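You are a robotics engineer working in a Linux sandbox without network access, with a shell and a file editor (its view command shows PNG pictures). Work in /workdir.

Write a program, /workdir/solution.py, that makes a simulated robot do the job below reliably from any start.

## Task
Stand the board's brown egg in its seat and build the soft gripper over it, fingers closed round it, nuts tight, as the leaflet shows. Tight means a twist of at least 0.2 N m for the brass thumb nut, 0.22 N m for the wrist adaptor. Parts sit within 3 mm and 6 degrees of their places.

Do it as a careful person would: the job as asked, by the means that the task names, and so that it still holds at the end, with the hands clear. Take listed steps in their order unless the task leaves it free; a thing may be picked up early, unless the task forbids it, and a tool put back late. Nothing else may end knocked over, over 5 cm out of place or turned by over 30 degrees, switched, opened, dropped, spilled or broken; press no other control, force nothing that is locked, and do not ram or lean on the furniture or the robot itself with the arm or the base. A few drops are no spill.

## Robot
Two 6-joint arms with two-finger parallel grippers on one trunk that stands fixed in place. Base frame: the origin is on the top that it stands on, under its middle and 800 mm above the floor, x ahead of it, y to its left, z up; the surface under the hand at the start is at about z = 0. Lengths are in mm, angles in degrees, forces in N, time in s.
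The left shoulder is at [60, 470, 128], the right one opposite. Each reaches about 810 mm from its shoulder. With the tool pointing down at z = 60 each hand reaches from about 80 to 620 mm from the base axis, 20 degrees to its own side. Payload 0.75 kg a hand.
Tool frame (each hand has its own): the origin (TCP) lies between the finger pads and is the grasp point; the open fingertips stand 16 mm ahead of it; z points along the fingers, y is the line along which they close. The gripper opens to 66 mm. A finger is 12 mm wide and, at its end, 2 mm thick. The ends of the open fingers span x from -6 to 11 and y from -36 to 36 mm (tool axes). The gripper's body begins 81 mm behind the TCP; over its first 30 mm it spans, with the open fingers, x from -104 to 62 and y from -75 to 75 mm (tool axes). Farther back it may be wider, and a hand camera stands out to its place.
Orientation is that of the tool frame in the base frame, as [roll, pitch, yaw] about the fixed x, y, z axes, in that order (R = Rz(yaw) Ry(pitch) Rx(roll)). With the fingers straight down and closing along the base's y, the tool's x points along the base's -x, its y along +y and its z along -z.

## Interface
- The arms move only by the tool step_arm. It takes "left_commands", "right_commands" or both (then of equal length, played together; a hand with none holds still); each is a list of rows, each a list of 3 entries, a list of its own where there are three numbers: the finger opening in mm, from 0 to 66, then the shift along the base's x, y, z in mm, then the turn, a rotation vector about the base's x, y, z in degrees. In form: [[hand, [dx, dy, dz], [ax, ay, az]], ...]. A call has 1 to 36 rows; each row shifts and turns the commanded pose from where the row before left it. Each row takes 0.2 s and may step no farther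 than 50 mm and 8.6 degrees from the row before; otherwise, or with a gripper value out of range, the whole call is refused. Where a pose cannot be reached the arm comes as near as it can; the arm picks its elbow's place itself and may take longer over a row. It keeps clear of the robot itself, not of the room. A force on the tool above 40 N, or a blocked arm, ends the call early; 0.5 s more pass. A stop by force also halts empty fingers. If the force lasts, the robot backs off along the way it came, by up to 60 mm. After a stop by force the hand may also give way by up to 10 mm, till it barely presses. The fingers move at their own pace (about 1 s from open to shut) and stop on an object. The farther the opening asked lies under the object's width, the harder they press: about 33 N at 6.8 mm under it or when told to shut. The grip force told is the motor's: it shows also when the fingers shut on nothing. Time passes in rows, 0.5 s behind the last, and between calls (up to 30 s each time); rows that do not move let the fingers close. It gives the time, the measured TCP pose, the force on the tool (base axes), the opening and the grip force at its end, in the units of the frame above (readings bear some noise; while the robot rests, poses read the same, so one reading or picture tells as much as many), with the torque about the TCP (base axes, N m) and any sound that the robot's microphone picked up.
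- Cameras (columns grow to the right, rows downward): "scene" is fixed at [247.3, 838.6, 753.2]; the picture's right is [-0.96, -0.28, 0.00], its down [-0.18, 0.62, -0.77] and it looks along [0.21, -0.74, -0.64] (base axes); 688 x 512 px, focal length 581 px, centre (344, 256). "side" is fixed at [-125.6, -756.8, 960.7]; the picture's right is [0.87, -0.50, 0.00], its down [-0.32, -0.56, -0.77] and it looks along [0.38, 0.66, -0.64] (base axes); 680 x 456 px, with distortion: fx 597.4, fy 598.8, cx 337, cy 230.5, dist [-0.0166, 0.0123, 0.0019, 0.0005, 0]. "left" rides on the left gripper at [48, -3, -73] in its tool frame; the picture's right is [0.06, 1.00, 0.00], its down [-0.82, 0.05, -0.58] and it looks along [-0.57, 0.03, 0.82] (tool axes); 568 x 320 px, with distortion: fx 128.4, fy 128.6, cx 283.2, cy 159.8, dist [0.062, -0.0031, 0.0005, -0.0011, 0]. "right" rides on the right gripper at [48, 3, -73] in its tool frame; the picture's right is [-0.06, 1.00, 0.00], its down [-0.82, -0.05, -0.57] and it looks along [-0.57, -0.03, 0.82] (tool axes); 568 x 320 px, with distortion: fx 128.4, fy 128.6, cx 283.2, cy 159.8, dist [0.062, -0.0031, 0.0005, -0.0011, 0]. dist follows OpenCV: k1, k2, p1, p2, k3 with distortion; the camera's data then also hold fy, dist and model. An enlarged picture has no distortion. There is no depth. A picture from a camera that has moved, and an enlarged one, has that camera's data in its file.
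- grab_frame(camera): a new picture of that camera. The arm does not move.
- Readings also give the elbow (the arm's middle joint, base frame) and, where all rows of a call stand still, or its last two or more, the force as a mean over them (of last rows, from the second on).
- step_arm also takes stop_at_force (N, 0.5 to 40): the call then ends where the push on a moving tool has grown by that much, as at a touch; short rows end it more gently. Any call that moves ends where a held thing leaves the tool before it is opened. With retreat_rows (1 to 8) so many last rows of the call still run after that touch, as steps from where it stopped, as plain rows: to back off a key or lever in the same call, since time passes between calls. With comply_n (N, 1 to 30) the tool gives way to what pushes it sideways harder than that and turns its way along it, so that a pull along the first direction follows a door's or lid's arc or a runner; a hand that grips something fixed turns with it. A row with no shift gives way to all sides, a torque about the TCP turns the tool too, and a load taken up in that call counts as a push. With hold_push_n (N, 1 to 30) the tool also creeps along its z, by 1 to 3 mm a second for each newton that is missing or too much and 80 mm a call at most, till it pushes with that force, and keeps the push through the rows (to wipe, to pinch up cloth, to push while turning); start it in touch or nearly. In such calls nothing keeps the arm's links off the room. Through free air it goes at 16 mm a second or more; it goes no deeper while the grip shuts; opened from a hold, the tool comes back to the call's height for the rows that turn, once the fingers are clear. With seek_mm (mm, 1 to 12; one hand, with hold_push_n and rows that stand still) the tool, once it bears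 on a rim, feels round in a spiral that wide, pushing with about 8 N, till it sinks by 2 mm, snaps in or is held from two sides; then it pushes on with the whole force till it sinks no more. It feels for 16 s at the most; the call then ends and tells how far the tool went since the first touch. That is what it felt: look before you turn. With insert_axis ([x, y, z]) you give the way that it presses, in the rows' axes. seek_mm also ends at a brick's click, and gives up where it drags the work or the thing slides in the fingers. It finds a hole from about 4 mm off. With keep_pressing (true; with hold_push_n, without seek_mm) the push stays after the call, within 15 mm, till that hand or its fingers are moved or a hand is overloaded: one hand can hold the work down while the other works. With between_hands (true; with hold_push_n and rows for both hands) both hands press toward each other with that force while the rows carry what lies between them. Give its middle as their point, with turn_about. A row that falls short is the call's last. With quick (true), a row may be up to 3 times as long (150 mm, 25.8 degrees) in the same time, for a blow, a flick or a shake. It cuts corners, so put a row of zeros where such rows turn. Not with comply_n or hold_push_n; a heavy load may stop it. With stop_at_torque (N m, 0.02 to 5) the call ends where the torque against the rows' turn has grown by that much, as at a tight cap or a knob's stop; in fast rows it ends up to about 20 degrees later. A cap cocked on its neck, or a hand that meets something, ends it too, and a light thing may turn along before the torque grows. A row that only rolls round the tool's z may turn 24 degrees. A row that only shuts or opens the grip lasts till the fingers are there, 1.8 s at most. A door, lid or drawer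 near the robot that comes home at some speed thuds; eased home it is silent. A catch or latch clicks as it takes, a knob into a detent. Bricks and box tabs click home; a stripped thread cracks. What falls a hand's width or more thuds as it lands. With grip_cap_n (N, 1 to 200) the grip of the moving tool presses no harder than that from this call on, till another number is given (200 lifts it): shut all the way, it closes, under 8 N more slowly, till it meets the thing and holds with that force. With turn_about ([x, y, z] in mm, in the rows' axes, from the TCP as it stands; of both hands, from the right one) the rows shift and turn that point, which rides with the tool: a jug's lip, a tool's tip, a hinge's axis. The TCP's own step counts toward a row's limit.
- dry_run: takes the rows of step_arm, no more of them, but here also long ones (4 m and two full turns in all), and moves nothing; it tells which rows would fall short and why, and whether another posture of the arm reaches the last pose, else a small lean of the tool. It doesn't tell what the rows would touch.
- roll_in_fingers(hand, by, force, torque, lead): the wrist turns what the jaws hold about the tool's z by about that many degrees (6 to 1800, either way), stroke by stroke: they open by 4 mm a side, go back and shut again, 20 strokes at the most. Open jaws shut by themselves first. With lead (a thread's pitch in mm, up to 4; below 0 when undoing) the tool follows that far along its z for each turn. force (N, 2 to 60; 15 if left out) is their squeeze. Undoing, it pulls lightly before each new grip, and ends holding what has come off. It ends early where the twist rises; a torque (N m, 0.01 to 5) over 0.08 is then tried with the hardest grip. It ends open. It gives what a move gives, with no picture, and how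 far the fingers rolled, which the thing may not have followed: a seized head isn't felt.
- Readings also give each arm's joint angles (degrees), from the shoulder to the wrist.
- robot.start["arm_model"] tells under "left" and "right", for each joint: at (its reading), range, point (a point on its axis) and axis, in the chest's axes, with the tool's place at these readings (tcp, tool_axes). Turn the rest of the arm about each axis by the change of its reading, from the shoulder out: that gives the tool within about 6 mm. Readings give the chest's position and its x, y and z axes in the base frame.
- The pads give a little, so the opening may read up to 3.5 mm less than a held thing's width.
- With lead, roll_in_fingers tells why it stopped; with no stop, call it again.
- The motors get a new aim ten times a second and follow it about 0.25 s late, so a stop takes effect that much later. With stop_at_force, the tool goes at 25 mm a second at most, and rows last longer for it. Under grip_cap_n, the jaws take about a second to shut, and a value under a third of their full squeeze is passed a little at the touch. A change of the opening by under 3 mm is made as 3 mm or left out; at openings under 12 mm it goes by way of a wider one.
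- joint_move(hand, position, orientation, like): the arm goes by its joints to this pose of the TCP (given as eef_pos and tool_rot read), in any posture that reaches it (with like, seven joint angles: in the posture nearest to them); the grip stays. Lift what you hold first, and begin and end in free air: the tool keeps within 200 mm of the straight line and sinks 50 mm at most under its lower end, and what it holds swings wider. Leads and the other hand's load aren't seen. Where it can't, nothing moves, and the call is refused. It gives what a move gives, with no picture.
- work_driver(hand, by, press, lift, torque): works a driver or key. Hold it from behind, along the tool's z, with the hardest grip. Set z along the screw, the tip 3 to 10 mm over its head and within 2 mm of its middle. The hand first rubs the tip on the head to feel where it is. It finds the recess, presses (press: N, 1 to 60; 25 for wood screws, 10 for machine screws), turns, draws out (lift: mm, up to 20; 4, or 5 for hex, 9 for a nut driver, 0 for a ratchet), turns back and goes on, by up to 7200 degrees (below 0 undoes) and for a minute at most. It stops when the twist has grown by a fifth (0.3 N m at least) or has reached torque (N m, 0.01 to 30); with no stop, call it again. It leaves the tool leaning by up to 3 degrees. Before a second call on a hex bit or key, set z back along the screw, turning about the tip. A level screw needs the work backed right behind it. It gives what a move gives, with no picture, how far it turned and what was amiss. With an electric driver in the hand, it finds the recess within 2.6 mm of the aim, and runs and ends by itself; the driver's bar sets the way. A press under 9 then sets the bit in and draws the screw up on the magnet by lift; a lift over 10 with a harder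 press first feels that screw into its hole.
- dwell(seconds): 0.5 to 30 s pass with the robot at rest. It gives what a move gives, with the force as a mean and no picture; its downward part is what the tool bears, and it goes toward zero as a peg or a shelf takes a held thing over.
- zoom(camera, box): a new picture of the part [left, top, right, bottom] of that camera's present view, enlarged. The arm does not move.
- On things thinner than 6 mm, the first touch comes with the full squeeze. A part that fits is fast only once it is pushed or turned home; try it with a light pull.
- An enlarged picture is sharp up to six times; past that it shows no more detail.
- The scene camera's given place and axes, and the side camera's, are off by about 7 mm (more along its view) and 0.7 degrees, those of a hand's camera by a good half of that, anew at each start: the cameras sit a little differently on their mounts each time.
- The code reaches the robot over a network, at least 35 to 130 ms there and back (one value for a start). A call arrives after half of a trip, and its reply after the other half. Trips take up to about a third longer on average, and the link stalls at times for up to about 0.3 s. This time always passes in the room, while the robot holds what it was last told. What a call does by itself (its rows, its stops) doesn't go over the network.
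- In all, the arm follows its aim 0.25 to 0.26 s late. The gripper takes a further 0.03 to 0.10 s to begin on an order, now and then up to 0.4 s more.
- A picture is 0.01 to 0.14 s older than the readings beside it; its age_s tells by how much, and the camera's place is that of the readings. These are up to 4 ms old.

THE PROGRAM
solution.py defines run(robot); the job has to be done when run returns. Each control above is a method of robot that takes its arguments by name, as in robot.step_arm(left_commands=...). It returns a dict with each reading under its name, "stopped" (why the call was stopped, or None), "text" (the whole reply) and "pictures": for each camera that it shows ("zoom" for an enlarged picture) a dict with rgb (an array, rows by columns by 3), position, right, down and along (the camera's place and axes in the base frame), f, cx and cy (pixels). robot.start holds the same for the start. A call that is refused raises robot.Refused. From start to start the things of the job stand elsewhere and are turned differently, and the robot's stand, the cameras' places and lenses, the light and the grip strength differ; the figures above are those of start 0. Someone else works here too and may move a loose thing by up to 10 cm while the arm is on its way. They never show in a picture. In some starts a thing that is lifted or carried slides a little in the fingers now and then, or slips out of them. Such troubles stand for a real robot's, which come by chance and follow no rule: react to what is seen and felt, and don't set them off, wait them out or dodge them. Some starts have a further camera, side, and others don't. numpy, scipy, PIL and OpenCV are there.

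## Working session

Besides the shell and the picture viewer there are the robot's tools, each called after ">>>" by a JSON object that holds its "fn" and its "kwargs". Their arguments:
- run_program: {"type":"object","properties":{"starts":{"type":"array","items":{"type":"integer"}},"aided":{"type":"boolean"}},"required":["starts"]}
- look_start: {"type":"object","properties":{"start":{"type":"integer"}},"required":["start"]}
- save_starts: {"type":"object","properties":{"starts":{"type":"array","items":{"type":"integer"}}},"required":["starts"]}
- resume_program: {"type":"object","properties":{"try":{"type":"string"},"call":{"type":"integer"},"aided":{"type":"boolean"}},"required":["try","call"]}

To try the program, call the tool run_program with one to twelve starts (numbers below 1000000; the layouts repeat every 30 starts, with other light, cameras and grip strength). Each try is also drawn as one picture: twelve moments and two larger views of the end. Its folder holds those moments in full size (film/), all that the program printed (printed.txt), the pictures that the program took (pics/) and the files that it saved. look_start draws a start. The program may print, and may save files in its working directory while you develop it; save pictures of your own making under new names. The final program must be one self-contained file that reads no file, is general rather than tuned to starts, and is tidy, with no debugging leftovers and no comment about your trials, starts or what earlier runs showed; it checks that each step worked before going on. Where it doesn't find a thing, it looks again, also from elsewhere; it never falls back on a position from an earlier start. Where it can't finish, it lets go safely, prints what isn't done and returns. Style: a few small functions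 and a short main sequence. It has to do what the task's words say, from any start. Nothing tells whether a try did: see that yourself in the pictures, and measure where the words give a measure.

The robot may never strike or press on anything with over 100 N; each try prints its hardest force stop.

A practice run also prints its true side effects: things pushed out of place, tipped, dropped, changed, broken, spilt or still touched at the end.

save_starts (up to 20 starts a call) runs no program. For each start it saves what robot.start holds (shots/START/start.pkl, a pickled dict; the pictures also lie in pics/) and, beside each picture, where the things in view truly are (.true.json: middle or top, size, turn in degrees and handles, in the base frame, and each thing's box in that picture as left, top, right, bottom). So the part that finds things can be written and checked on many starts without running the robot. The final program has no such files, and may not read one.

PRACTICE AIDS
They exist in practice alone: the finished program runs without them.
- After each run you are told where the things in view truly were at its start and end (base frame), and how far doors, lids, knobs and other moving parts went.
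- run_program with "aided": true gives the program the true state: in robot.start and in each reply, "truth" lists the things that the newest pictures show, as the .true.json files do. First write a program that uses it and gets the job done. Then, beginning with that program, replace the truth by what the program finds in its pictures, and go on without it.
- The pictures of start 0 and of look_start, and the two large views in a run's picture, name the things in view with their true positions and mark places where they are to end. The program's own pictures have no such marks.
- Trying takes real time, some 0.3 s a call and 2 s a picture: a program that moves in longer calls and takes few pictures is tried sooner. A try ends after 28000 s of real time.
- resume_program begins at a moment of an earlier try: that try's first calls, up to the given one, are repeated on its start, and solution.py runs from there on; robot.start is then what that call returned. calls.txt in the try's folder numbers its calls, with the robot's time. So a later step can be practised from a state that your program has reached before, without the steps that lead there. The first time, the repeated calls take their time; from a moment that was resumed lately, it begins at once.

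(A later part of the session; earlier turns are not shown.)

```bash
cd /workdir; cat src/j_job.py; cat src/h_parts.py
```

```text
# ----------------------------------------------------------------------------------------------- the job

TRIES = 8


def look_round(cell, centre, reach):
    """Surveys the ground round a point, and adds the parts found there."""
    search(cell, cell.survey(spots_near(cell, centre, reach, 30) + 8 * Z), spots_near(cell, centre, reach, 4))


def begin(cell):
    cell.find_station()
    for slot in RACK_SLOTS:
        Part(cell, KINDS['finger'], cell.board.world() @ pose(at=(*slot, 122))).sure = True
    for arm in cell.arms:
        cell.go(arm, PARKED)
    look_round(cell, cell.board.world()[:3, 3], 400)
    cell.begun = True


def loose_parts(cell, kind):
    """The parts of a kind that are still to be fitted. If none is known, they are looked for."""
    for centre, reach in [(place, 130) for other, place in cell.refuted if other is kind][-1:] + [
            (cell.board.world()[:3, 3], 520), (None, None)]:
        parts = [part for part in cell.parts if part.kind is kind and not part.placed]
        if kind.shape is EGG:
            parts = [egg for egg in parts if norm(egg.local[:2, 3] - SPARE_EGG) > 35]
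        if parts:
            return parts
        if reach:
            look_round(cell, centre, reach)
    raise Setback(f'no {kind.name} is to be seen')


def choose(cell, kind, site):
    """The part to fit next: one that has got to the site already, or else the easiest."""
    parts = loose_parts(cell, kind)
    parts = [part for part in parts if norm(site.gap(part)) < 30] or parts
    part = easiest(cell, parts, site)[-1] if len(parts) > 1 else parts[0]
    if not part.sure:
        confirm(cell, part)
    return part


def assume_in(cell, part, site):
    """Takes a part to be on the line of its site, as far in as it was felt to go."""
    T = pose(at=-max(site.shortfall(part), 0) * site.axis()) @ site.world()[-1]
    part.parent, part.local, part.sure = site.base, inv(site.base.world()) @ T, False
    cell.belief.reset(part, part.kind.doubt(1.5, 2.5))


def inspect(cell, part, site):
    """Makes sure, from several sides if need be, that a part sits in its place."""
    arm, views, seen = max(cell.arms, key=lambda arm: effort(arm.q, PARKED)), [], []
    for camera in cell.fixed * (part.shape is EGG):
        cell.observe(part, cell.snap(camera, part.centre(), 60), .62)
    for _ in range(4):
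        centre, radius = part.centre(), part.kind.size + 25
        views.append(cell.examine(centre, radius, views, [part]) if views else cell.look(arm, centre, radius))
        cell.review(views[-1], site.base)
        if cell.observe(part, views[-1], .57, NUDGED):
            seen.append(views[-1])
            allowed = (1.2, 3) if len(views) < 2 else (2, 4.5) if cell.mishaps < 2 else (2.7, 5.5)
            if len(seen) > (part.shape is EGG) and np.less(site.misfit(part), allowed).all() and endwise(part, seen) > 5:
                return
    raise Setback(f'the {part.kind.name} does not sit right')


def recover(cell, site):
    """Leaves both hands empty and clear after a setback, and finds board and stand again."""
    cell.regain()
    for arm in cell.arms:
        if arm.load is not None:
            unload(cell, arm, site)
        elif cell.clearance(arm)(arm.q) < 10:
            arm.set_jaws(max(arm.width + 8, arm.opening))
            arm.glide(pose(), arm.world(), backed(arm.world(), 20), 10)


def fit(cell, name, base, way, skill, finish=None, **options):
    """Fits one part and checks it. A threaded part is set on by the skill, and then finished."""
    site = Site(base, way)
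    for cell.mishaps in range(TRIES):
        try:
            if cell.mishaps:
                recover(cell, site)
            part = choose(cell, KINDS[name], site)
            if not (finish and site.holds(part)):
                arm, turned_site = fetch(cell, part, site)
                skill(cell, arm, turned_site, **options)
                release(cell, arm, base)
            assume_in(cell, part, site)
            if finish:
                finish(cell, part)
            inspect(cell, part, site)
            part.placed = True
            return part
        except (Setback, ValueError, cell.robot.Refused) as trouble:
            print(f'Once more: {trouble}.')
    recover(cell, site)
    raise Setback(f'the {name} is not fitted')


def build(cell):
    stand = cell.stand
    fit(cell, 'seat', stand, along(Z, [25, 12]), insert)
    fit(cell, 'egg', stand, along(Z, [38, 31.7]), nestle)
    palm = fit(cell, 'palm', stand, along(Z, [177, 152]), insert)
    for post in POSTS:
        fit(cell, 'nut', stand, pose(at=(*post, 0)) @ along(Z, [177, 160]), insert, screw, forces=[2])
    slot = pose(at=np.array([(90, 0, 8.7), (69, 0, 8.7), (40, 0, 8.7)]))
    fingers = [fit(cell, 'finger', palm, about(Z, bearing) @ slot, slide) for bearing in (180, 60, -60)]
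    for finger in fingers:
        fit(cell, 'ring', finger, along(Z, [38, 16]), insert, forces=[7, 10])
    fit(cell, 'manifold', palm, about(Z, 60) @ along(Z, [61, 32.5]), insert, forces=[4, 12])
    adaptor = fit(cell, 'adaptor', palm, along(Z, [61, 44.5]), insert, screw, forces=[2])
    fit(cell, 'coupling', adaptor, along(Z, [48, 33]), insert, forces=[7, 16])


def run(robot):
    cell = Cell(robot)
    try:
        begin(cell)
        build(cell)
    except Setback as trouble:
        print(f'Not finished: {trouble}, and the leaflet\'s later steps are not done.')
    for arm in cell.arms:
        cell.go(arm, PARKED)
# ------------------------------------------------------------------------------------------- loose parts

PINCH = np.array([4.1, 0, 15.25])
ANY_WAY = swing(Z, directions(48))
FACE_UP = combine(swing(Z, np.r_[[Z], np.c_[arc(.4, 0, 288, step=72), np.ones(5)]]), about(Z, np.arange(0, 120, 12)))
FALLEN = combine(combine(about(Z, np.arange(0, 360, 15)), about(Y, [75, 90, 105])), about(Z, [0, 90, 180, 270]))
ASKEW = combine(about(Z, np.arange(0, 360, 7.5)), about(X, [0, -8, 8, -16, 16]))
ROUND, THREEFOLD, ALL_ROUND = about(Z, np.arange(0, 360, 15)), about(Z, [0, 120, 240]), np.arange(-180, 180, 10)


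def pinches(points, leans, depth=4, spins=(0,), cost=0):
    """Tool poses that close along y on these points, leaning from straight above, each with a cost."""
    tools, costs = [], []
    for rank, point in enumerate(points):
        for lean in leans:
            past = depth * max(abs(np.sin(np.radians(lean))), .25)
            tools.append(about(Z, spins) @ pose((0, 180 - lean, 0), point) @ pose(at=past * Z - PINCH))
            costs += [cost + .6 * rank] * len(spins)
    return [(np.vstack(tools), np.array(costs))]


class Kind:
    """What parts of one kind look like, and how they can be held.

    They are spotted as patches of a tint. A token is what tells their two ends apart. A part that is less than
    caught mm from its place stays there when it is let go.
    """

    def __init__(self, name, shape, count, tint, patch, width, squeeze, grips, caught, symmetry=ROUND, poses=None,
                 token=None, soft=False):
        self.name, self.shape, self.count, self.tint, self.patch = name, shape, count, tint, patch
        self.width, self.squeeze, self.caught, self.symmetry = width, squeeze, caught, symmetry
        self.token, self.soft, self.round, self.gape, self.ajar = token, soft, len(symmetry) > 3, width + 11, width + 5
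        self.grips, self.costs = map(np.concatenate, zip(*grips))
        self.waist, self.size = .46 * min(shape.points[:, 2].max(), 33), 30 if shape is FINGER else shape.radius
        self.poses = (ANY_WAY if self.round else FACE_UP) @ pose(at=-shape.middle) if poses is None else poses

    def doubt(self, shift, turn):
        return loose(self.shape.middle, shift, np.broadcast_to(turn, 3) * (1, 1, not self.round))

    def girth(self, grip):
        """The width on which a grip closes."""
        if self.shape is not FINGER:
            return self.width
        return 8 if move(grip, PINCH)[2] > 16 else abs(grip[:2, 1]) @ (21.4, 27)


KINDS = {kind.name: kind for kind in [
    Kind('palm', PALM, 1, 'white', 32, 18, 200, pinches([19 * Z], range(-45, 46, 15), spins=range(0, 120, 15)), 10,
         THREEFOLD),
    Kind('manifold', MANIFOLD, 1, 'white', 22, 22, 200, pinches([(32, 0, 6), (32, 0, 8)], range(-40, 41, 10)), 7,
         THREEFOLD),
    Kind('egg', EGG, 2, 'shell', 24, 43, 15, pinches([26 * Z], [*ALL_ROUND, 75, 85], 5), 3, token=EGG),
    Kind('seat', SEAT, 1, 'black', 19, 36, 10, pinches(np.outer((20, 23, 16), Z), [*ALL_ROUND, 65, 75]), 5,
         token=SEAT_FOOT, soft=True),
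    Kind('adaptor', ADAPTOR, 1, 'metal', 21, 42, 22, pinches(np.outer((13, 22), Z), ALL_ROUND), 9.5),
    Kind('coupling', COUPLING, 1, 'blue', 9, 16, 200, pinches(np.outer((19, 21), Z), ALL_ROUND, 3.5), 7),
    Kind('nut', NUT, 3, 'brass', 12, 25.5, 32, pinches(np.outer((10, 11.5, 8.5), Z), ALL_ROUND, 3.5), 9.5),
    Kind('ring', RING, 3, 'blue', 8, 16, 8, pinches(np.outer((5, 6.5, 7.5), Z), ALL_ROUND, 3), 11,
         np.r_[ROUND, ROUND @ pivot(5 * Z, about(X, 180))], soft=True),
    Kind('finger', FINGER, 3, 'brass', 8, 27, 200, pinches([7 * Z], range(-70, 71, 10), spins=(0, 90, 180, 270))
         + pinches([24 * Z], range(-60, 61, 10), spins=range(0, 360, 15), cost=4), 14, pose()[None],
         FALLEN @ along(Z, -25), soft=True)]}


class Part(Thing):
    def __init__(self, cell, kind, T):
        super().__init__(kind.shape, inv(cell.board.world()) @ T, cell.board)
        self.kind, self.placed, self.sure = kind, False, False
        cell.parts.append(cell.belief.reset(self, kind.doubt(3, 5)))

    def centre(self):
        return move(self.world(), self.shape.middle)

    def drift(self, scale):
        """A held part may slide or turn between the fingers. A fitted one has only a little play."""
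        if not isinstance(self.parent, Arm):
            return self.kind.doubt(*scale * np.array((.1, .1) if self.placed else (.8, 1.5)))
        keep = np.diag([1, 1, 1, 1, 1, not self.kind.round]) * scale
        return keep @ loose(inv(self.local) @ pose(at=PINCH), (1.2, .2, 1.2), (2, 4, 2)) @ keep


def ground(points):
    """The height of board, mat or table under points in the board's frame."""
    return np.select([within(BOARD_EDGE, points), within(FOAM_EDGE, points)], [0, -8], -23)


def spots_near(cell, centre, reach, step):
    """Points on the ground round a point, as far as things may lie."""
    spots = grid(rect(-320, 320, -420, 420), step)
    spots[:, 2] = ground(spots)
    spots = move(cell.board.world(), spots)
    return spots[norm((spots - centre)[:, :2], axis=1) < reach]


def proposals(kind, views, spots):
    """The places, best first, where the views show patches of a kind's tint and size."""
    centres = spots + min(kind.patch, kind.shape.middle[2]) * Z
    shown = [view.shows(spots + 14 * Z) for view in views]
    scores = sum(seen * view.patches(kind.tint, centres, kind.patch) for view, seen in zip(views, shown))
    scores = scores / (np.sum(shown, 0) + .4)
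    while scores.max() > .1:
        best = centres[scores.argmax()]
        yield best
        scores[norm(centres - best, axis=1) < 1.8 * kind.patch] = 0


def best_views(views, centre, count=3):
    """The few views that show a point best, from different sides."""
    probes, chosen = centre + 6 * directions(9), []
    views = [(view, view.shows(probes).mean()) for view in views]
    for _ in range(count):
        worth = [seen * scale_of([view], centre) ** .5 * min([40] + [
            angle(view.pose[:3, 3] - centre, other.pose[:3, 3] - centre) for other in chosen]) for view, seen in views]
        if max(worth) > .1:
            chosen.append(views[np.argmax(worth)][0])
    return chosen


def candidates(cell, kind, views, spots, count):
    """Fits of a kind in the likeliest places, best first."""
    views, found = [cell.refresh(view) for view in views], []
    for centre in islice(proposals(kind, views, spots), count):
        chosen = best_views(views, centre)
        if chosen:
            found.append(identify(kind.shape, kind.poses, centre, chosen))
    return sorted(found, key=lambda item: -item[0])


def search(cell, views, spots):
    """Adds the parts that are still unaccounted for, as far as these views show them."""
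    for kind in KINDS.values():
        missing = kind.count - sum(part.kind is kind for part in cell.parts)
        refuted, found = [place for other, place in cell.refuted if other is kind], []
        for evidence, fit, _ in candidates(cell, kind, views, spots, (missing + 3 + len(refuted[-3:])) * (missing > 0)):
            centre = move(fit.pose, kind.shape.middle)
            found.append((evidence * .4 ** sum(norm(centre - place) < 12 for place in refuted), centre, fit.pose))
        for evidence, centre, T in sorted(found, key=lambda item: -item[0]):
            apart = all(norm(centre - part.centre()) > .6 * (kind.patch + part.kind.patch) for part in cell.parts)
            if missing and evidence > .8 and apart:
                Part(cell, kind, T)
                missing -= 1


def end_for_end(kind, T):
    return T @ pivot(kind.shape.middle, about(X, 180))


def endwise(part, views):
    """How much better the views agree with a part as it is believed to lie than with the same part end for end."""
    kind, total = part.kind, 0
    if kind.token is None:
        return np.inf
    for view in views:
        for sign, T in ((1, part.world()), (-1, end_for_end(kind, part.world()))):
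            T = refine(kind.shape, T, kind.doubt(2, 2), [view], part).pose
            fit = refine(kind.token, T, kind.doubt(.3, .3), [view], part, (1.5, 1))
            total += sign * (fit.score - .5) * fit.seen
    return total


def strike_off(cell, part):
    cell.parts.remove(part)
    cell.refuted.append((part.kind, part.centre()))


def level(cell, part):
    """A round part that nearly stands on one of its ends does so exactly."""
    axis = part.local[:3, 2]
    if part.kind.round and abs(axis[2]) > .99 and part.centre()[2] < BOARD_TOP + part.shape.radius + 3:
        part.local = pivot(move(part.local, part.shape.middle), swing(axis, np.sign(axis[2]) * Z)) @ part.local
        cell.belief.reset(part, part.kind.doubt(1, .7))


def confirm(cell, part):
    """Looks at a loose part closely from two sides, or more if its ends look alike. If it isn't there, it is struck off."""
    kind, T, centre, views = part.kind, part.world(), part.centre(), []
    strike_off(cell, part)
    for _ in range(2):
        views.append(cell.examine(centre, kind.size + 18, views))
    spots, rivals = spots_near(cell, centre, 15 + kind.patch, 2), [kind] + [
        other for other in KINDS.values() if other is not kind and other.tint == kind.tint == 'blue']
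    found = [(item, rival) for rival in rivals for item in candidates(cell, rival, views, spots, 2)]
    found.append((identify(kind.shape, pose(at=-centre) @ np.array([T, end_for_end(kind, T)]), centre, views), kind))
    (_, fit, likeness), rival = max(found, key=lambda pair: pair[0][0])
    if rival is not kind or fit.score < .52 or likeness < .3:
        raise Setback(f'the {kind.name} is not where it was seen')
    cell.refuted.pop()
    part.parent, part.local = cell.board, inv(cell.board.world()) @ fit.pose
    cell.parts.append(cell.belief.reset(part, kind.doubt(1.5, 2.5)))
    while len(views) < 5 and abs(endwise(part, views)) < 8:
        views.append(cell.examine(centre, kind.size + 18, views, [part]))
    if endwise(part, views) < 0:
        part.local = end_for_end(kind, part.local)
    cell.observe(part, views[-1])
    level(cell, part)
    part.sure = True
```

```bash
cd /workdir; cat src/d_belief.py src/f_space.py src/g_cell.py
```

```text
# ------------------------------------------------------------------------------------------------ belief

class Thing:
    """Something rigid, placed in the frame of its parent, or in the base frame."""

    def __init__(self, shape, local, parent=None, sway=np.zeros(6)):
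        self.shape, self.local, self.parent, self.sway, self.span = shape, local, parent, sway, slice(0)

    def drift(self, scale):
        """The doubt that a push of this size adds."""
        return spread(np.minimum(np.multiply(scale, self.sway), (60, 60, 1, 1, 1, 15)))

    def world(self):
        return self.local if self.parent is None else self.parent.world() @ self.local

    def slope(self):
        return np.eye(6)

    def nudge(self, step):
        self.local = self.local @ untwist(step)


class Belief:
    """A Kalman filter over the errors of all things, arms and cameras."""

    def __init__(self):
        self.nodes, self.cov = [], np.zeros((0, 0))

    def reset(self, node, doubt):
        """Takes a node in, or forgets what was learnt about its errors."""
        if node not in self.nodes:
            self.nodes.append(node)
            node.span = slice(len(self.cov), len(self.cov) + len(doubt))
            self.cov = np.pad(self.cov, (0, len(doubt)))
        self.cov[node.span] = self.cov[:, node.span] = 0
        return self.loosen(node, doubt)

    def loosen(self, node, doubt):
        self.cov[node.span, node.span] += doubt
        return node

    def jolt(self, thing, scale=1):
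        """Allows for a thing, and for all that it stands on, having been pushed."""
        while isinstance(thing, Thing):
            thing = self.loosen(thing, thing.drift(scale)).parent

    def slope(self, thing, other):
        """How the pose of a thing, seen from another, depends on all the errors."""
        slope, back = np.zeros((6, len(self.cov))), inv(thing.world())
        for node, sign in ((thing, 1), (other, -1)):
            while node is not None:
                slope[:, node.span] += sign * adjoint(back @ node.world()) @ node.slope()
                node = node.parent
        return slope

    def doubt(self, thing, other):
        slope = self.slope(thing, other)
        return slope @ self.cov @ slope.T

    def learn(self, thing, camera, fit):
        """Takes in a fit that started from the present belief. No fit counts as exact."""
        slope, doubt = self.slope(thing, camera), self.doubt(thing, camera)
        eye = (inv(thing.world()) @ camera.world())[:3, 3]
        floor = np.linalg.inv(np.eye(6) + fit.info @ thing.shape.vagueness(eye))
        pull = floor @ (fit.info @ fit.step + np.linalg.solve(doubt + 1e-8 * np.eye(6), fit.step))
        gain = self.cov @ slope.T @ np.linalg.inv(np.eye(6) + floor @ fit.info @ doubt)
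        self.cov = self.cov - gain @ floor @ fit.info @ slope @ self.cov
        self.cov = (self.cov + self.cov.T) / 2
        for node in self.nodes:
            node.nudge(gain[node.span] @ pull)

    def adopt(self, thing, parent):
        """From now on the thing moves with this parent."""
        slope = self.slope(thing, parent)
        rows = slope @ self.cov
        self.cov[thing.span], self.cov[:, thing.span] = rows, rows.T
        self.cov[thing.span, thing.span] = rows @ slope.T
        thing.local, thing.parent = inv(np.eye(4) if parent is None else parent.world()) @ thing.world(), parent


def loose(where, shift, turn):
    """The covariance of a pose that may shift, and may turn about a point or in a frame."""
    carry = adjoint(where if np.ndim(where) == 2 else pose(at=where))
    return carry @ spread(np.broadcast_to(shift, 3), np.broadcast_to(turn, 3)) @ carry.T


# ------------------------------------------------------------------------------------------- free space

FAR = 25.0
SURROUNDINGS = Shape().block(rect(-900, 900, -1200, 1200), -200, -23)
SURROUNDINGS = SURROUNDINGS.block(rect(-250, 300, 420, 1000), -30, 70).block(rect(420, 800, -500, 700), -30, 300)
SURROUNDINGS = SURROUNDINGS.block(rect(-150, 300, -900, -420), -30, 30).done()
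CEILING = Shape().block(rect(-320, 320, -420, 420), -30, 48).done()
TRUNK = Shape(9).rod(60, 0, 70, 'black').rod(35, 70, 700, 'black')
TRUNK = TRUNK.rod(110, 0, 90, 'black', (60, 470)).rod(110, 0, 90, 'black', (60, -470)).done()


class Obstacles:
    """The convex solids of some placed shapes."""

    def __init__(self, bodies):
        self.solids = []
        for shape, T in bodies:
            for corners, faces in zip(shape.corners, shape.faces):
                corners = move(T, corners)
                self.solids.append((corners.min(0) - FAR, corners.max(0) + FAR, (faces @ inv(T)).astype('f')))

    def clearance(self, centres, radii):
        """The least gap of each set of spheres, up to FAR."""
        order = np.argsort((centres[..., 2] - radii).ravel())
        points, radii = centres.reshape(-1, 3)[order].astype('f'), np.resize(radii, order.shape)[order].astype('f')
        (x, y, z), gaps = points.T.copy(), np.full(len(points), FAR)
        bottoms = z - radii
        for low, high, planes in self.solids:
            k = np.searchsorted(bottoms, high[2])
            near = np.flatnonzero((abs(x[:k] - (low[0] + high[0]) / 2) < (high[0] - low[0]) / 2 + radii[:k])
                                  & (abs(y[:k] - (low[1] + high[1]) / 2) < (high[1] - low[1]) / 2 + radii[:k]))
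            if len(near):
                depth = (planes[:, :3] @ points[near].T + planes[:, 3:]).max(0)
                gaps[near] = np.minimum(gaps[near], depth - radii[near])
        gaps[order] = gaps.copy()
        return gaps.reshape(centres.shape[:-1]).min(-1, initial=FAR)


def effort(a, b):
    """About the seconds that an arm needs between two sets of joint angles."""
    return norm((a - b) / (25, 30, 40, 45, 40, 45), axis=-1)


def escape(arm, q, clearance, need, rng):
    """Joint angles in short steps from q into the open, each step to the roomiest pose nearby."""
    path, room = [q], clearance(q[None])[0]
    while len(path) < 20 and (room < need).any():
        steps = unit(rng.normal(size=(160, 2, 3))) * rng.uniform((5, 0), (11, 3.5), (160, 2))[..., None]
        tools = arm.tool(path[-1]) @ pivot(-60 * Z, untwist(steps.reshape(-1, 6)))
        q = arm.joints(tools)
        rooms = clearance(q)
        worth = 2 * np.minimum(rooms[:, 0], 4) + .5 * np.minimum(rooms[:, 0], 22) + .3 * tools[:, 2, 3]
        best = np.argmax(worth + 2 * np.minimum(leeway(q), 3))
        path.append(q[best])
        room = rooms[best]


def find_route(arm, goal, clearance, rng, margin=18):
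    """Waypoints to the goal that keep clear by the margin, or by what the two ends allow. None if there are none.

    The clearance is twofold: from what is known to be there, and from the layer in which loose things lie.
    """
    ends = np.array([arm.q, goal])
    tools, spare = arm.tool(ends), np.minimum(clearance(ends), margin) - 1.5

    def free(a, b):
        q = np.linspace(a, b, int(effort(a, b) * 16) + 3)
        away = norm(arm.tool(q)[:, None, :3, 3] - tools[:, :3, 3], axis=-1, keepdims=True)
        return (clearance(q) >= np.minimum((spare + away * (.12, .45)).min(1), margin)).all()

    if free(*ends):
        return ends[1:]
    raised = arm.joints(np.r_[combine(along(Z, [40, 90, 160]), tools), combine(tools, along(Z, [-40, -90]))])
    for count in (60, 240):
        between = ends[0] + rng.uniform(-.1, 1.1, (count, 6)) * (ends[1] - ends[0])
        nodes = np.r_[raised, between + rng.normal((0, -12, -5, 0, 0, 0), (10, 14, 16, 15, 15, 15), (count, 6))]
        nodes = nodes[leeway(nodes) > 0]
        nodes = np.r_[ends, nodes[clearance(nodes).min(1) > 0]]
        costs, checked = effort(nodes[:, None], nodes) + .3, set()
        while len(checked) < 3 * count:
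            total, before = dijkstra(costs, indices=1, return_predecessors=True)
            if np.isinf(total[0]):
                break
            path = [0]
            while path[-1] != 1:
                path.append(before[path[-1]])
            for edge in zip(path, path[1:]):
                if edge not in checked and not free(*nodes[list(edge)]):
                    costs[edge] = costs[edge[::-1]] = np.inf
                checked.add(edge)
            if np.isfinite(costs[path[:-1], path[1:]]).all():
                return nodes[path[1:]]


# -------------------------------------------------------------------------------------------- work cell

BOARD_TOP = 23
PARKED = np.array([-8, -30, 95, 0, 95, 0.])
GAZE = pose((0, -6, 0), (48, 0, -73))
NUDGED, PUSHED, MOVED = (0, 3), (0, 4, 20), (0, 4, 20, 70)


class Camera(Thing):
    """A camera, fixed in the room or riding on an arm."""

    def __init__(self, robot, name, arm=None):
        self.name, self.first = name, View(robot.start['pictures'][name])
        super().__init__(None, self.first.told if arm is None else inv(arm.reading) @ self.first.told, arm)
        self.mounts, self.colours = [self.local], []

    def board_colour(self):
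        return np.median(np.vstack(self.colours or [self.first.rgb[::9, ::9].reshape(-1, 3)]), 0)

    def box(self, centre, radius):
        """The part of the picture that shows a ball, at most six times enlarged."""
        size, middle = self.first.size, move(inv(self.world()), centre)
        pixels = self.first.project(middle + radius * np.r_[np.eye(3), -np.eye(3)])
        half = size / 2 * np.clip((np.ptp(pixels, axis=0) / size).max(), 1 / 6, 1)
        middle = np.clip((pixels.min(0) + pixels.max(0)) / 2, half, size - half)
        return np.r_[middle - half, middle + half].round(1).tolist()


class Cell:
    """The robot with all that it knows of the things about it. It can look and move."""

    def __init__(self, robot):
        self.robot, self.belief, self.parts, self.refuted, self.begun = robot, Belief(), [], [], False
        self.arms = [Arm(robot, name) for name in ('left', 'right')]
        self.fixed = [Camera(robot, name) for name in robot.start['pictures'] if name not in ('left', 'right')]
        for camera in self.fixed:
            self.belief.reset(camera, spread([8, 8, 12], [.8] * 3))
        for arm in self.arms:
            self.belief.reset(arm, spread([4] * 3, [.4, .4, .1], [.8, .8, .8, 2.5, 2.5, 2.5], PLAY))
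            arm.camera = self.belief.reset(Camera(robot, arm.name, arm), spread([3.5] * 3, [.3] * 3))
            arm.jaws = self.belief.reset(Thing(None, np.eye(4), arm), np.zeros((6, 6)))
        self.board = Thing(BOARD, np.eye(4), None, (.3, .3, .1, .01, .01, .06))
        self.stand = Thing(STAND, np.eye(4), self.board, (.5, .5, .03, .03, .03, .4))
        self.station = Thing(STATION, np.eye(4), self.board)
        self.mishaps, self.chance = 0, np.random.default_rng(0)

    def things(self):
        return [self.board, self.stand] + self.parts

    def other(self, arm):
        return self.arms[arm is self.arms[0]]

    def whim(self, *shape):
        """Chance costs that grow with the setbacks, so that a step isn't tried the same way again."""
        return min(self.mishaps, 3) * self.chance.random(shape)

    def stamp(self, view, camera):
        """Gives a view the present beliefs about its camera and about what may block it."""
        view.camera, view.pose = camera, camera.world()
        view.robot = [(arm.jaws, *body) for arm in self.arms for body in arm.bodies()[:1 if arm is camera.parent else 4]]
        view.on_board = inv(self.board.world()) @ view.pose
        return self.refresh(view)

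    def refresh(self, view):
        """Brings an older view up to date with the things known now."""
        view.pose = self.board.world() @ view.on_board
        view.blockers = [(t, t.shape, t.world()) for t in self.things()] + view.robot + [(self, TRUNK, pose())]
        return view

    def snap(self, camera, centre=None, radius=None):
        """A new picture: the whole of it, or a ball enlarged."""
        if centre is None:
            view = View(self.robot.grab_frame(camera=camera.name)['pictures'][camera.name])
        else:
            view = View(self.robot.zoom(camera=camera.name, box=camera.box(centre, radius))['pictures']['zoom'])
        arm = camera.parent
        if arm is not None:
            camera.mounts.append(inv(arm.reading) @ view.told)
            mount = camera.mounts[0] @ untwist(np.median(twist(inv(camera.mounts[0]) @ camera.mounts), 0))
            arm.q = joint_angles(arm.shoulder, arm.side, view.told @ inv(mount))
            kept, play = np.exp(-arm.travel / 25), slice(arm.span.stop - 6, arm.span.stop)
            arm.errors[12:], arm.travel = arm.errors[12:] * kept, 0
            self.belief.cov[play] *= kept
            self.belief.cov[:, play] *= kept
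            self.belief.cov[play, play] += spread(PLAY) * (1 - kept ** 2)
        return self.stamp(view, camera)

    def observe(self, thing, view, least=.5, pushes=(0,)):
        """Looks for a thing where it is believed to be, then as if it had had ever larger pushes, and learns from it.

        Tells whether it was there, or None if the view hardly shows that place.
        """
        camera, before = self.stamp(view, view.camera).camera, self.belief.cov.copy()
        if thing.shape is STATION:
            view.blockers = view.blockers[2:]
        seen = view.marks(thing.shape, thing.world(), thing).weights.sum()
        for k, push in enumerate(push for push in pushes if seen > np.clip(5 * push, 8, 100)):
            self.belief.jolt(thing, push)
            doubt = self.belief.doubt(thing, camera)
            fit = track(thing.shape, thing.world(), doubt, view, thing)
            if fit.score - surprise(fit, doubt) / 300 > least + .03 * k and fit.seen > 8 and surprise(fit, doubt) < 40:
                self.belief.learn(thing, camera, fit)
                self.stamp(view, camera)
                return True
            self.belief.cov = before.copy()
        return None if seen <= max(8, .4 * view.marks(thing.shape, thing.world(), blocked=False).weights.sum()) else False

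    def clearance(self, arm, opening=None, without=(), bodies=(), laden=True):
        """A function that tells the free room of the arm and its load at given joint angles."""
        placed = [(t.shape, t.world()) for t in self.things() if t not in without and t is not arm.load]
        obstacles = Obstacles([*placed, *bodies, (SURROUNDINGS, self.board.world()), (TRUNK, pose())])
        return lambda q: obstacles.clearance(*arm.spheres(q, opening, laden))

    def airspace(self, arm):
        """Like clearance, with the other arm as well, and with the height over the loose things beside it."""
        near, low = self.clearance(arm, bodies=self.other(arm).bodies()), Obstacles([(CEILING, self.board.world())])
        return lambda q: np.stack([near(q), low.clearance(*arm.spheres(q))], -1)

    def travel(self, arm, goal, space):
        """Takes the arm swiftly round all obstacles to these joint angles. Tells whether it got there."""
        for _ in range(3):
            route = None if arm.near(goal) else find_route(arm, goal, space, self.chance)
            if route is not None and arm.send(arm.paced(route, 200), rest=1):
                raise Setback(f'the {arm.name} arm met something')
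        return arm.near(goal)

    def go(self, arm, goal):
        """Takes the arm to these joint angles, with the other arm out of the way. It creeps through tight places."""
        if goal is not PARKED:
            self.go(self.other(arm), PARKED)
        if arm.near(goal):
            return
        space = self.airspace(arm)
        for need in ((9, -99), (20, 15)):
            arm.lead(pose(), arm.tool(escape(arm, arm.q, space, need, self.chance))[1:])
            end = escape(arm, goal, space, need, self.chance)[::-1]
            if self.travel(arm, end[0], space):
                way = inv(self.board.world()) @ arm.tool(end)
                if len(way) > 1:
                    self.bearings(self.snap(arm.camera))
                    arm.lead(pose(), self.board.world() @ way)
                return
        raise Setback(f'the {arm.name} arm has no free way')

    def delay(self, arm, q):
        """About the seconds that it takes to get there."""
        return effort(arm.q, q) + effort(self.other(arm).q, PARKED)

    def viewpoints(self, arm, target, distance, tilts):
        """Free joint angles from which the hand's camera sees a point."""
        looks = combine(spin(Z, np.arange(0, 360, 30)), spin(Y, 180. - np.array(tilts)))
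        looks = combine(looks, spin(Z, np.arange(0, 360, 45)))
        q = arm.joints(pose(at=target) @ looks @ along(Z, -distance) @ inv(GAZE))
        q = q[leeway(q) > 2]
        q = q[self.clearance(arm)(q) > 20]
        centres, radii = arm.spheres(q)
        return q[(centres[..., 2] - radii).min(1) > BOARD_TOP + 70]

    def hidden(self, points, eye, without=()):
        """Which of the points the things hide from an eye."""
        return np.any([t.shape.hides(move(inv(t.world()), points), move(inv(t.world()), eye))
                       for t in self.things() if t not in without], 0)

    def look(self, arm, centre, radius):
        """An enlarged picture from a hand's camera, whose place a whole picture has shown."""
        self.bearings(self.snap(arm.camera))
        return self.snap(arm.camera, centre, radius)

    def examine(self, centre, radius, earlier=(), without=(), arms=None):
        """A close picture of a ball, from another side than the earlier ones."""
        options, probes = [], centre + min(radius / 2, 8) * np.c_[arc(1, step=60), np.full(7, .5)]
        for arm in arms or self.arms:
            for q in self.viewpoints(arm, centre, 175 + radius, (10, 25, 40)):
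                eye = (arm.tool(q) @ GAZE)[:3, 3]
                apart = min([50] + [angle(eye - centre, view.pose[:3, 3] - centre) for view in earlier])
                cost = self.delay(arm, q) - apart / 6 - min(leeway(q), 15) / 8 + 2 * self.whim()
                options.append((cost, arm, q, eye))
        options = sorted(options, key=lambda option: option[0])
        if not options:
            raise Setback('no camera gets near enough')
        costs = []
        for cost, _, _, eye in options:
            if cost > min(costs, default=np.inf):
                break
            costs.append(cost + 25 * self.hidden(probes, eye, without).mean())
        _, arm, q, _ = options[np.argmin(costs)]
        self.go(arm, q)
        return self.look(arm, centre, radius)

    def find_station(self):
        """Finds board and stand in the first pictures, and the cameras' errors with them."""
        xs, ys, yaws = np.arange(200, 520, 6), np.arange(-330, 330, 6), np.arange(-12, 13, 3)
        places = np.stack(np.meshgrid(xs, ys, BOARD_TOP, indexing='ij'), -1)
        edges, votes = STATION.edges[::6], []
        edges = edges[edges[:, 8] >= 0]
        for turn in spin(Z, yaws):
            points, tangents = places + move(turn, edges[:, :3]), move(turn, edges[:, 3:6])
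            votes.append(0)
            for view in [camera.first for camera in self.fixed]:
                pixels = view.pixel(points)
                across = (view.pixel(points + tangents) - pixels)[..., ::-1] * (1, -1)
                votes[-1] += cv2.dilate(view.support(pixels, across, 3).mean(-1), np.ones((5, 5)))
        k, i, j = np.unravel_index(np.argmax([cv2.blur(v, (5, 5)) for v in votes]), np.shape(votes))
        self.board.local = pose(yaws[k] * Z, places[i, j, 0])
        self.belief.reset(self.board, spread(15, 15, .1, .02, .02, 2))
        self.belief.reset(self.stand, spread(1.5, 1.5, .1, .05, .05, .8))
        self.belief.reset(self.station, np.zeros((6, 6)))
        for camera in self.fixed:
            self.observe(self.station, self.stamp(camera.first, camera), .6)
            self.sample_board(camera.first)
        for arm in self.arms:
            self.bearings(self.stamp(arm.camera.first, arm.camera))

    def bearings(self, view):
        """Learns from a whole picture of a hand's camera where that camera is."""
        arm = view.camera.parent
        if arm.load is None:
            arm.jaws.shape = jaws_shape(round(arm.width, 1))
            self.observe(arm.jaws, view, .7)
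        self.observe(self.board if self.begun else self.station, view, .64, PUSHED)
        self.review(view)
        self.sample_board(view)

    def review(self, view, also=None, pushes=PUSHED):
        """Learns from a picture where the stand and the large parts on it are. Tells whether any was seen."""
        large = [part for part in self.parts if part.placed and part.shape in (PALM, MANIFOLD)]
        things = dict.fromkeys(large + [self.stand] * self.begun + [also] * (also is not None))
        return any([self.observe(thing, view, .6, pushes) for thing in things])

    def regain(self):
        """Finds board and stand again from the fixed cameras, wherever they have got to."""
        for camera in self.fixed:
            self.observe(self.board, self.snap(camera), .62, MOVED)
        return any([self.review(self.snap(camera, move(self.stand.world(), 100 * Z), 190), pushes=MOVED)
                    for camera in self.fixed])

    def sample_board(self, view):
        """Notes the board's colour in a picture. All tints are judged by it."""
        spots = move(self.board.world(), grid(rect(-105, 140, -290, 295), 20, 1))
        u, v = view.pixel(spots[view.shows(spots)]).astype(int).T
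        if len(u) > 30 and len(view.camera.colours) < 12:
            view.camera.colours.append(view.rgb[v, u])

    def survey(self, spots):
        """Pictures from the hands' cameras that show each spot from two sides, as far as that can be."""
        views, options = [], []
        targets = np.unique((spots / (140, 170, 1000)).round(), axis=0) * (140, 170, 0) + BOARD_TOP * Z
        for arm in self.arms:
            for q in np.vstack([self.viewpoints(arm, target, 380, (10, 30)) for target in targets]):
                eye = arm.tool(q) @ GAZE
                x, y, z = move(inv(eye), spots).T
                shown = (abs(x) < .3 * z) & (abs(y) < .7 * z) & (z < 480)
                shown[shown] = ~self.hidden(spots[shown], eye[:3, 3], self.parts)
                options.append((arm, q, shown[:, None] * unit(eye[:3, 3] - spots)))
        rays, needs = np.array([option[2] for option in options]), np.ones((len(options), len(spots)))
        while len(views) < 12:
            gains = (needs * rays.any(2)).sum(1)
            best = np.argmax(gains / [6 + self.delay(arm, q) for arm, q, _ in options])
            if gains[best] < .015 * len(spots):
                break
            arm, q, shown = options[best]
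            self.go(arm, q)
            views.append(self.look(arm, move(arm.tool(q) @ GAZE, 380 * Z), 150))
            self.observe(self.board if self.begun else self.station, views[-1], .66)
            needs = np.where(shown.any(1), np.where(angle(rays, shown) > 20, needs - .6, needs * .2), needs).clip(0)
        return views
```

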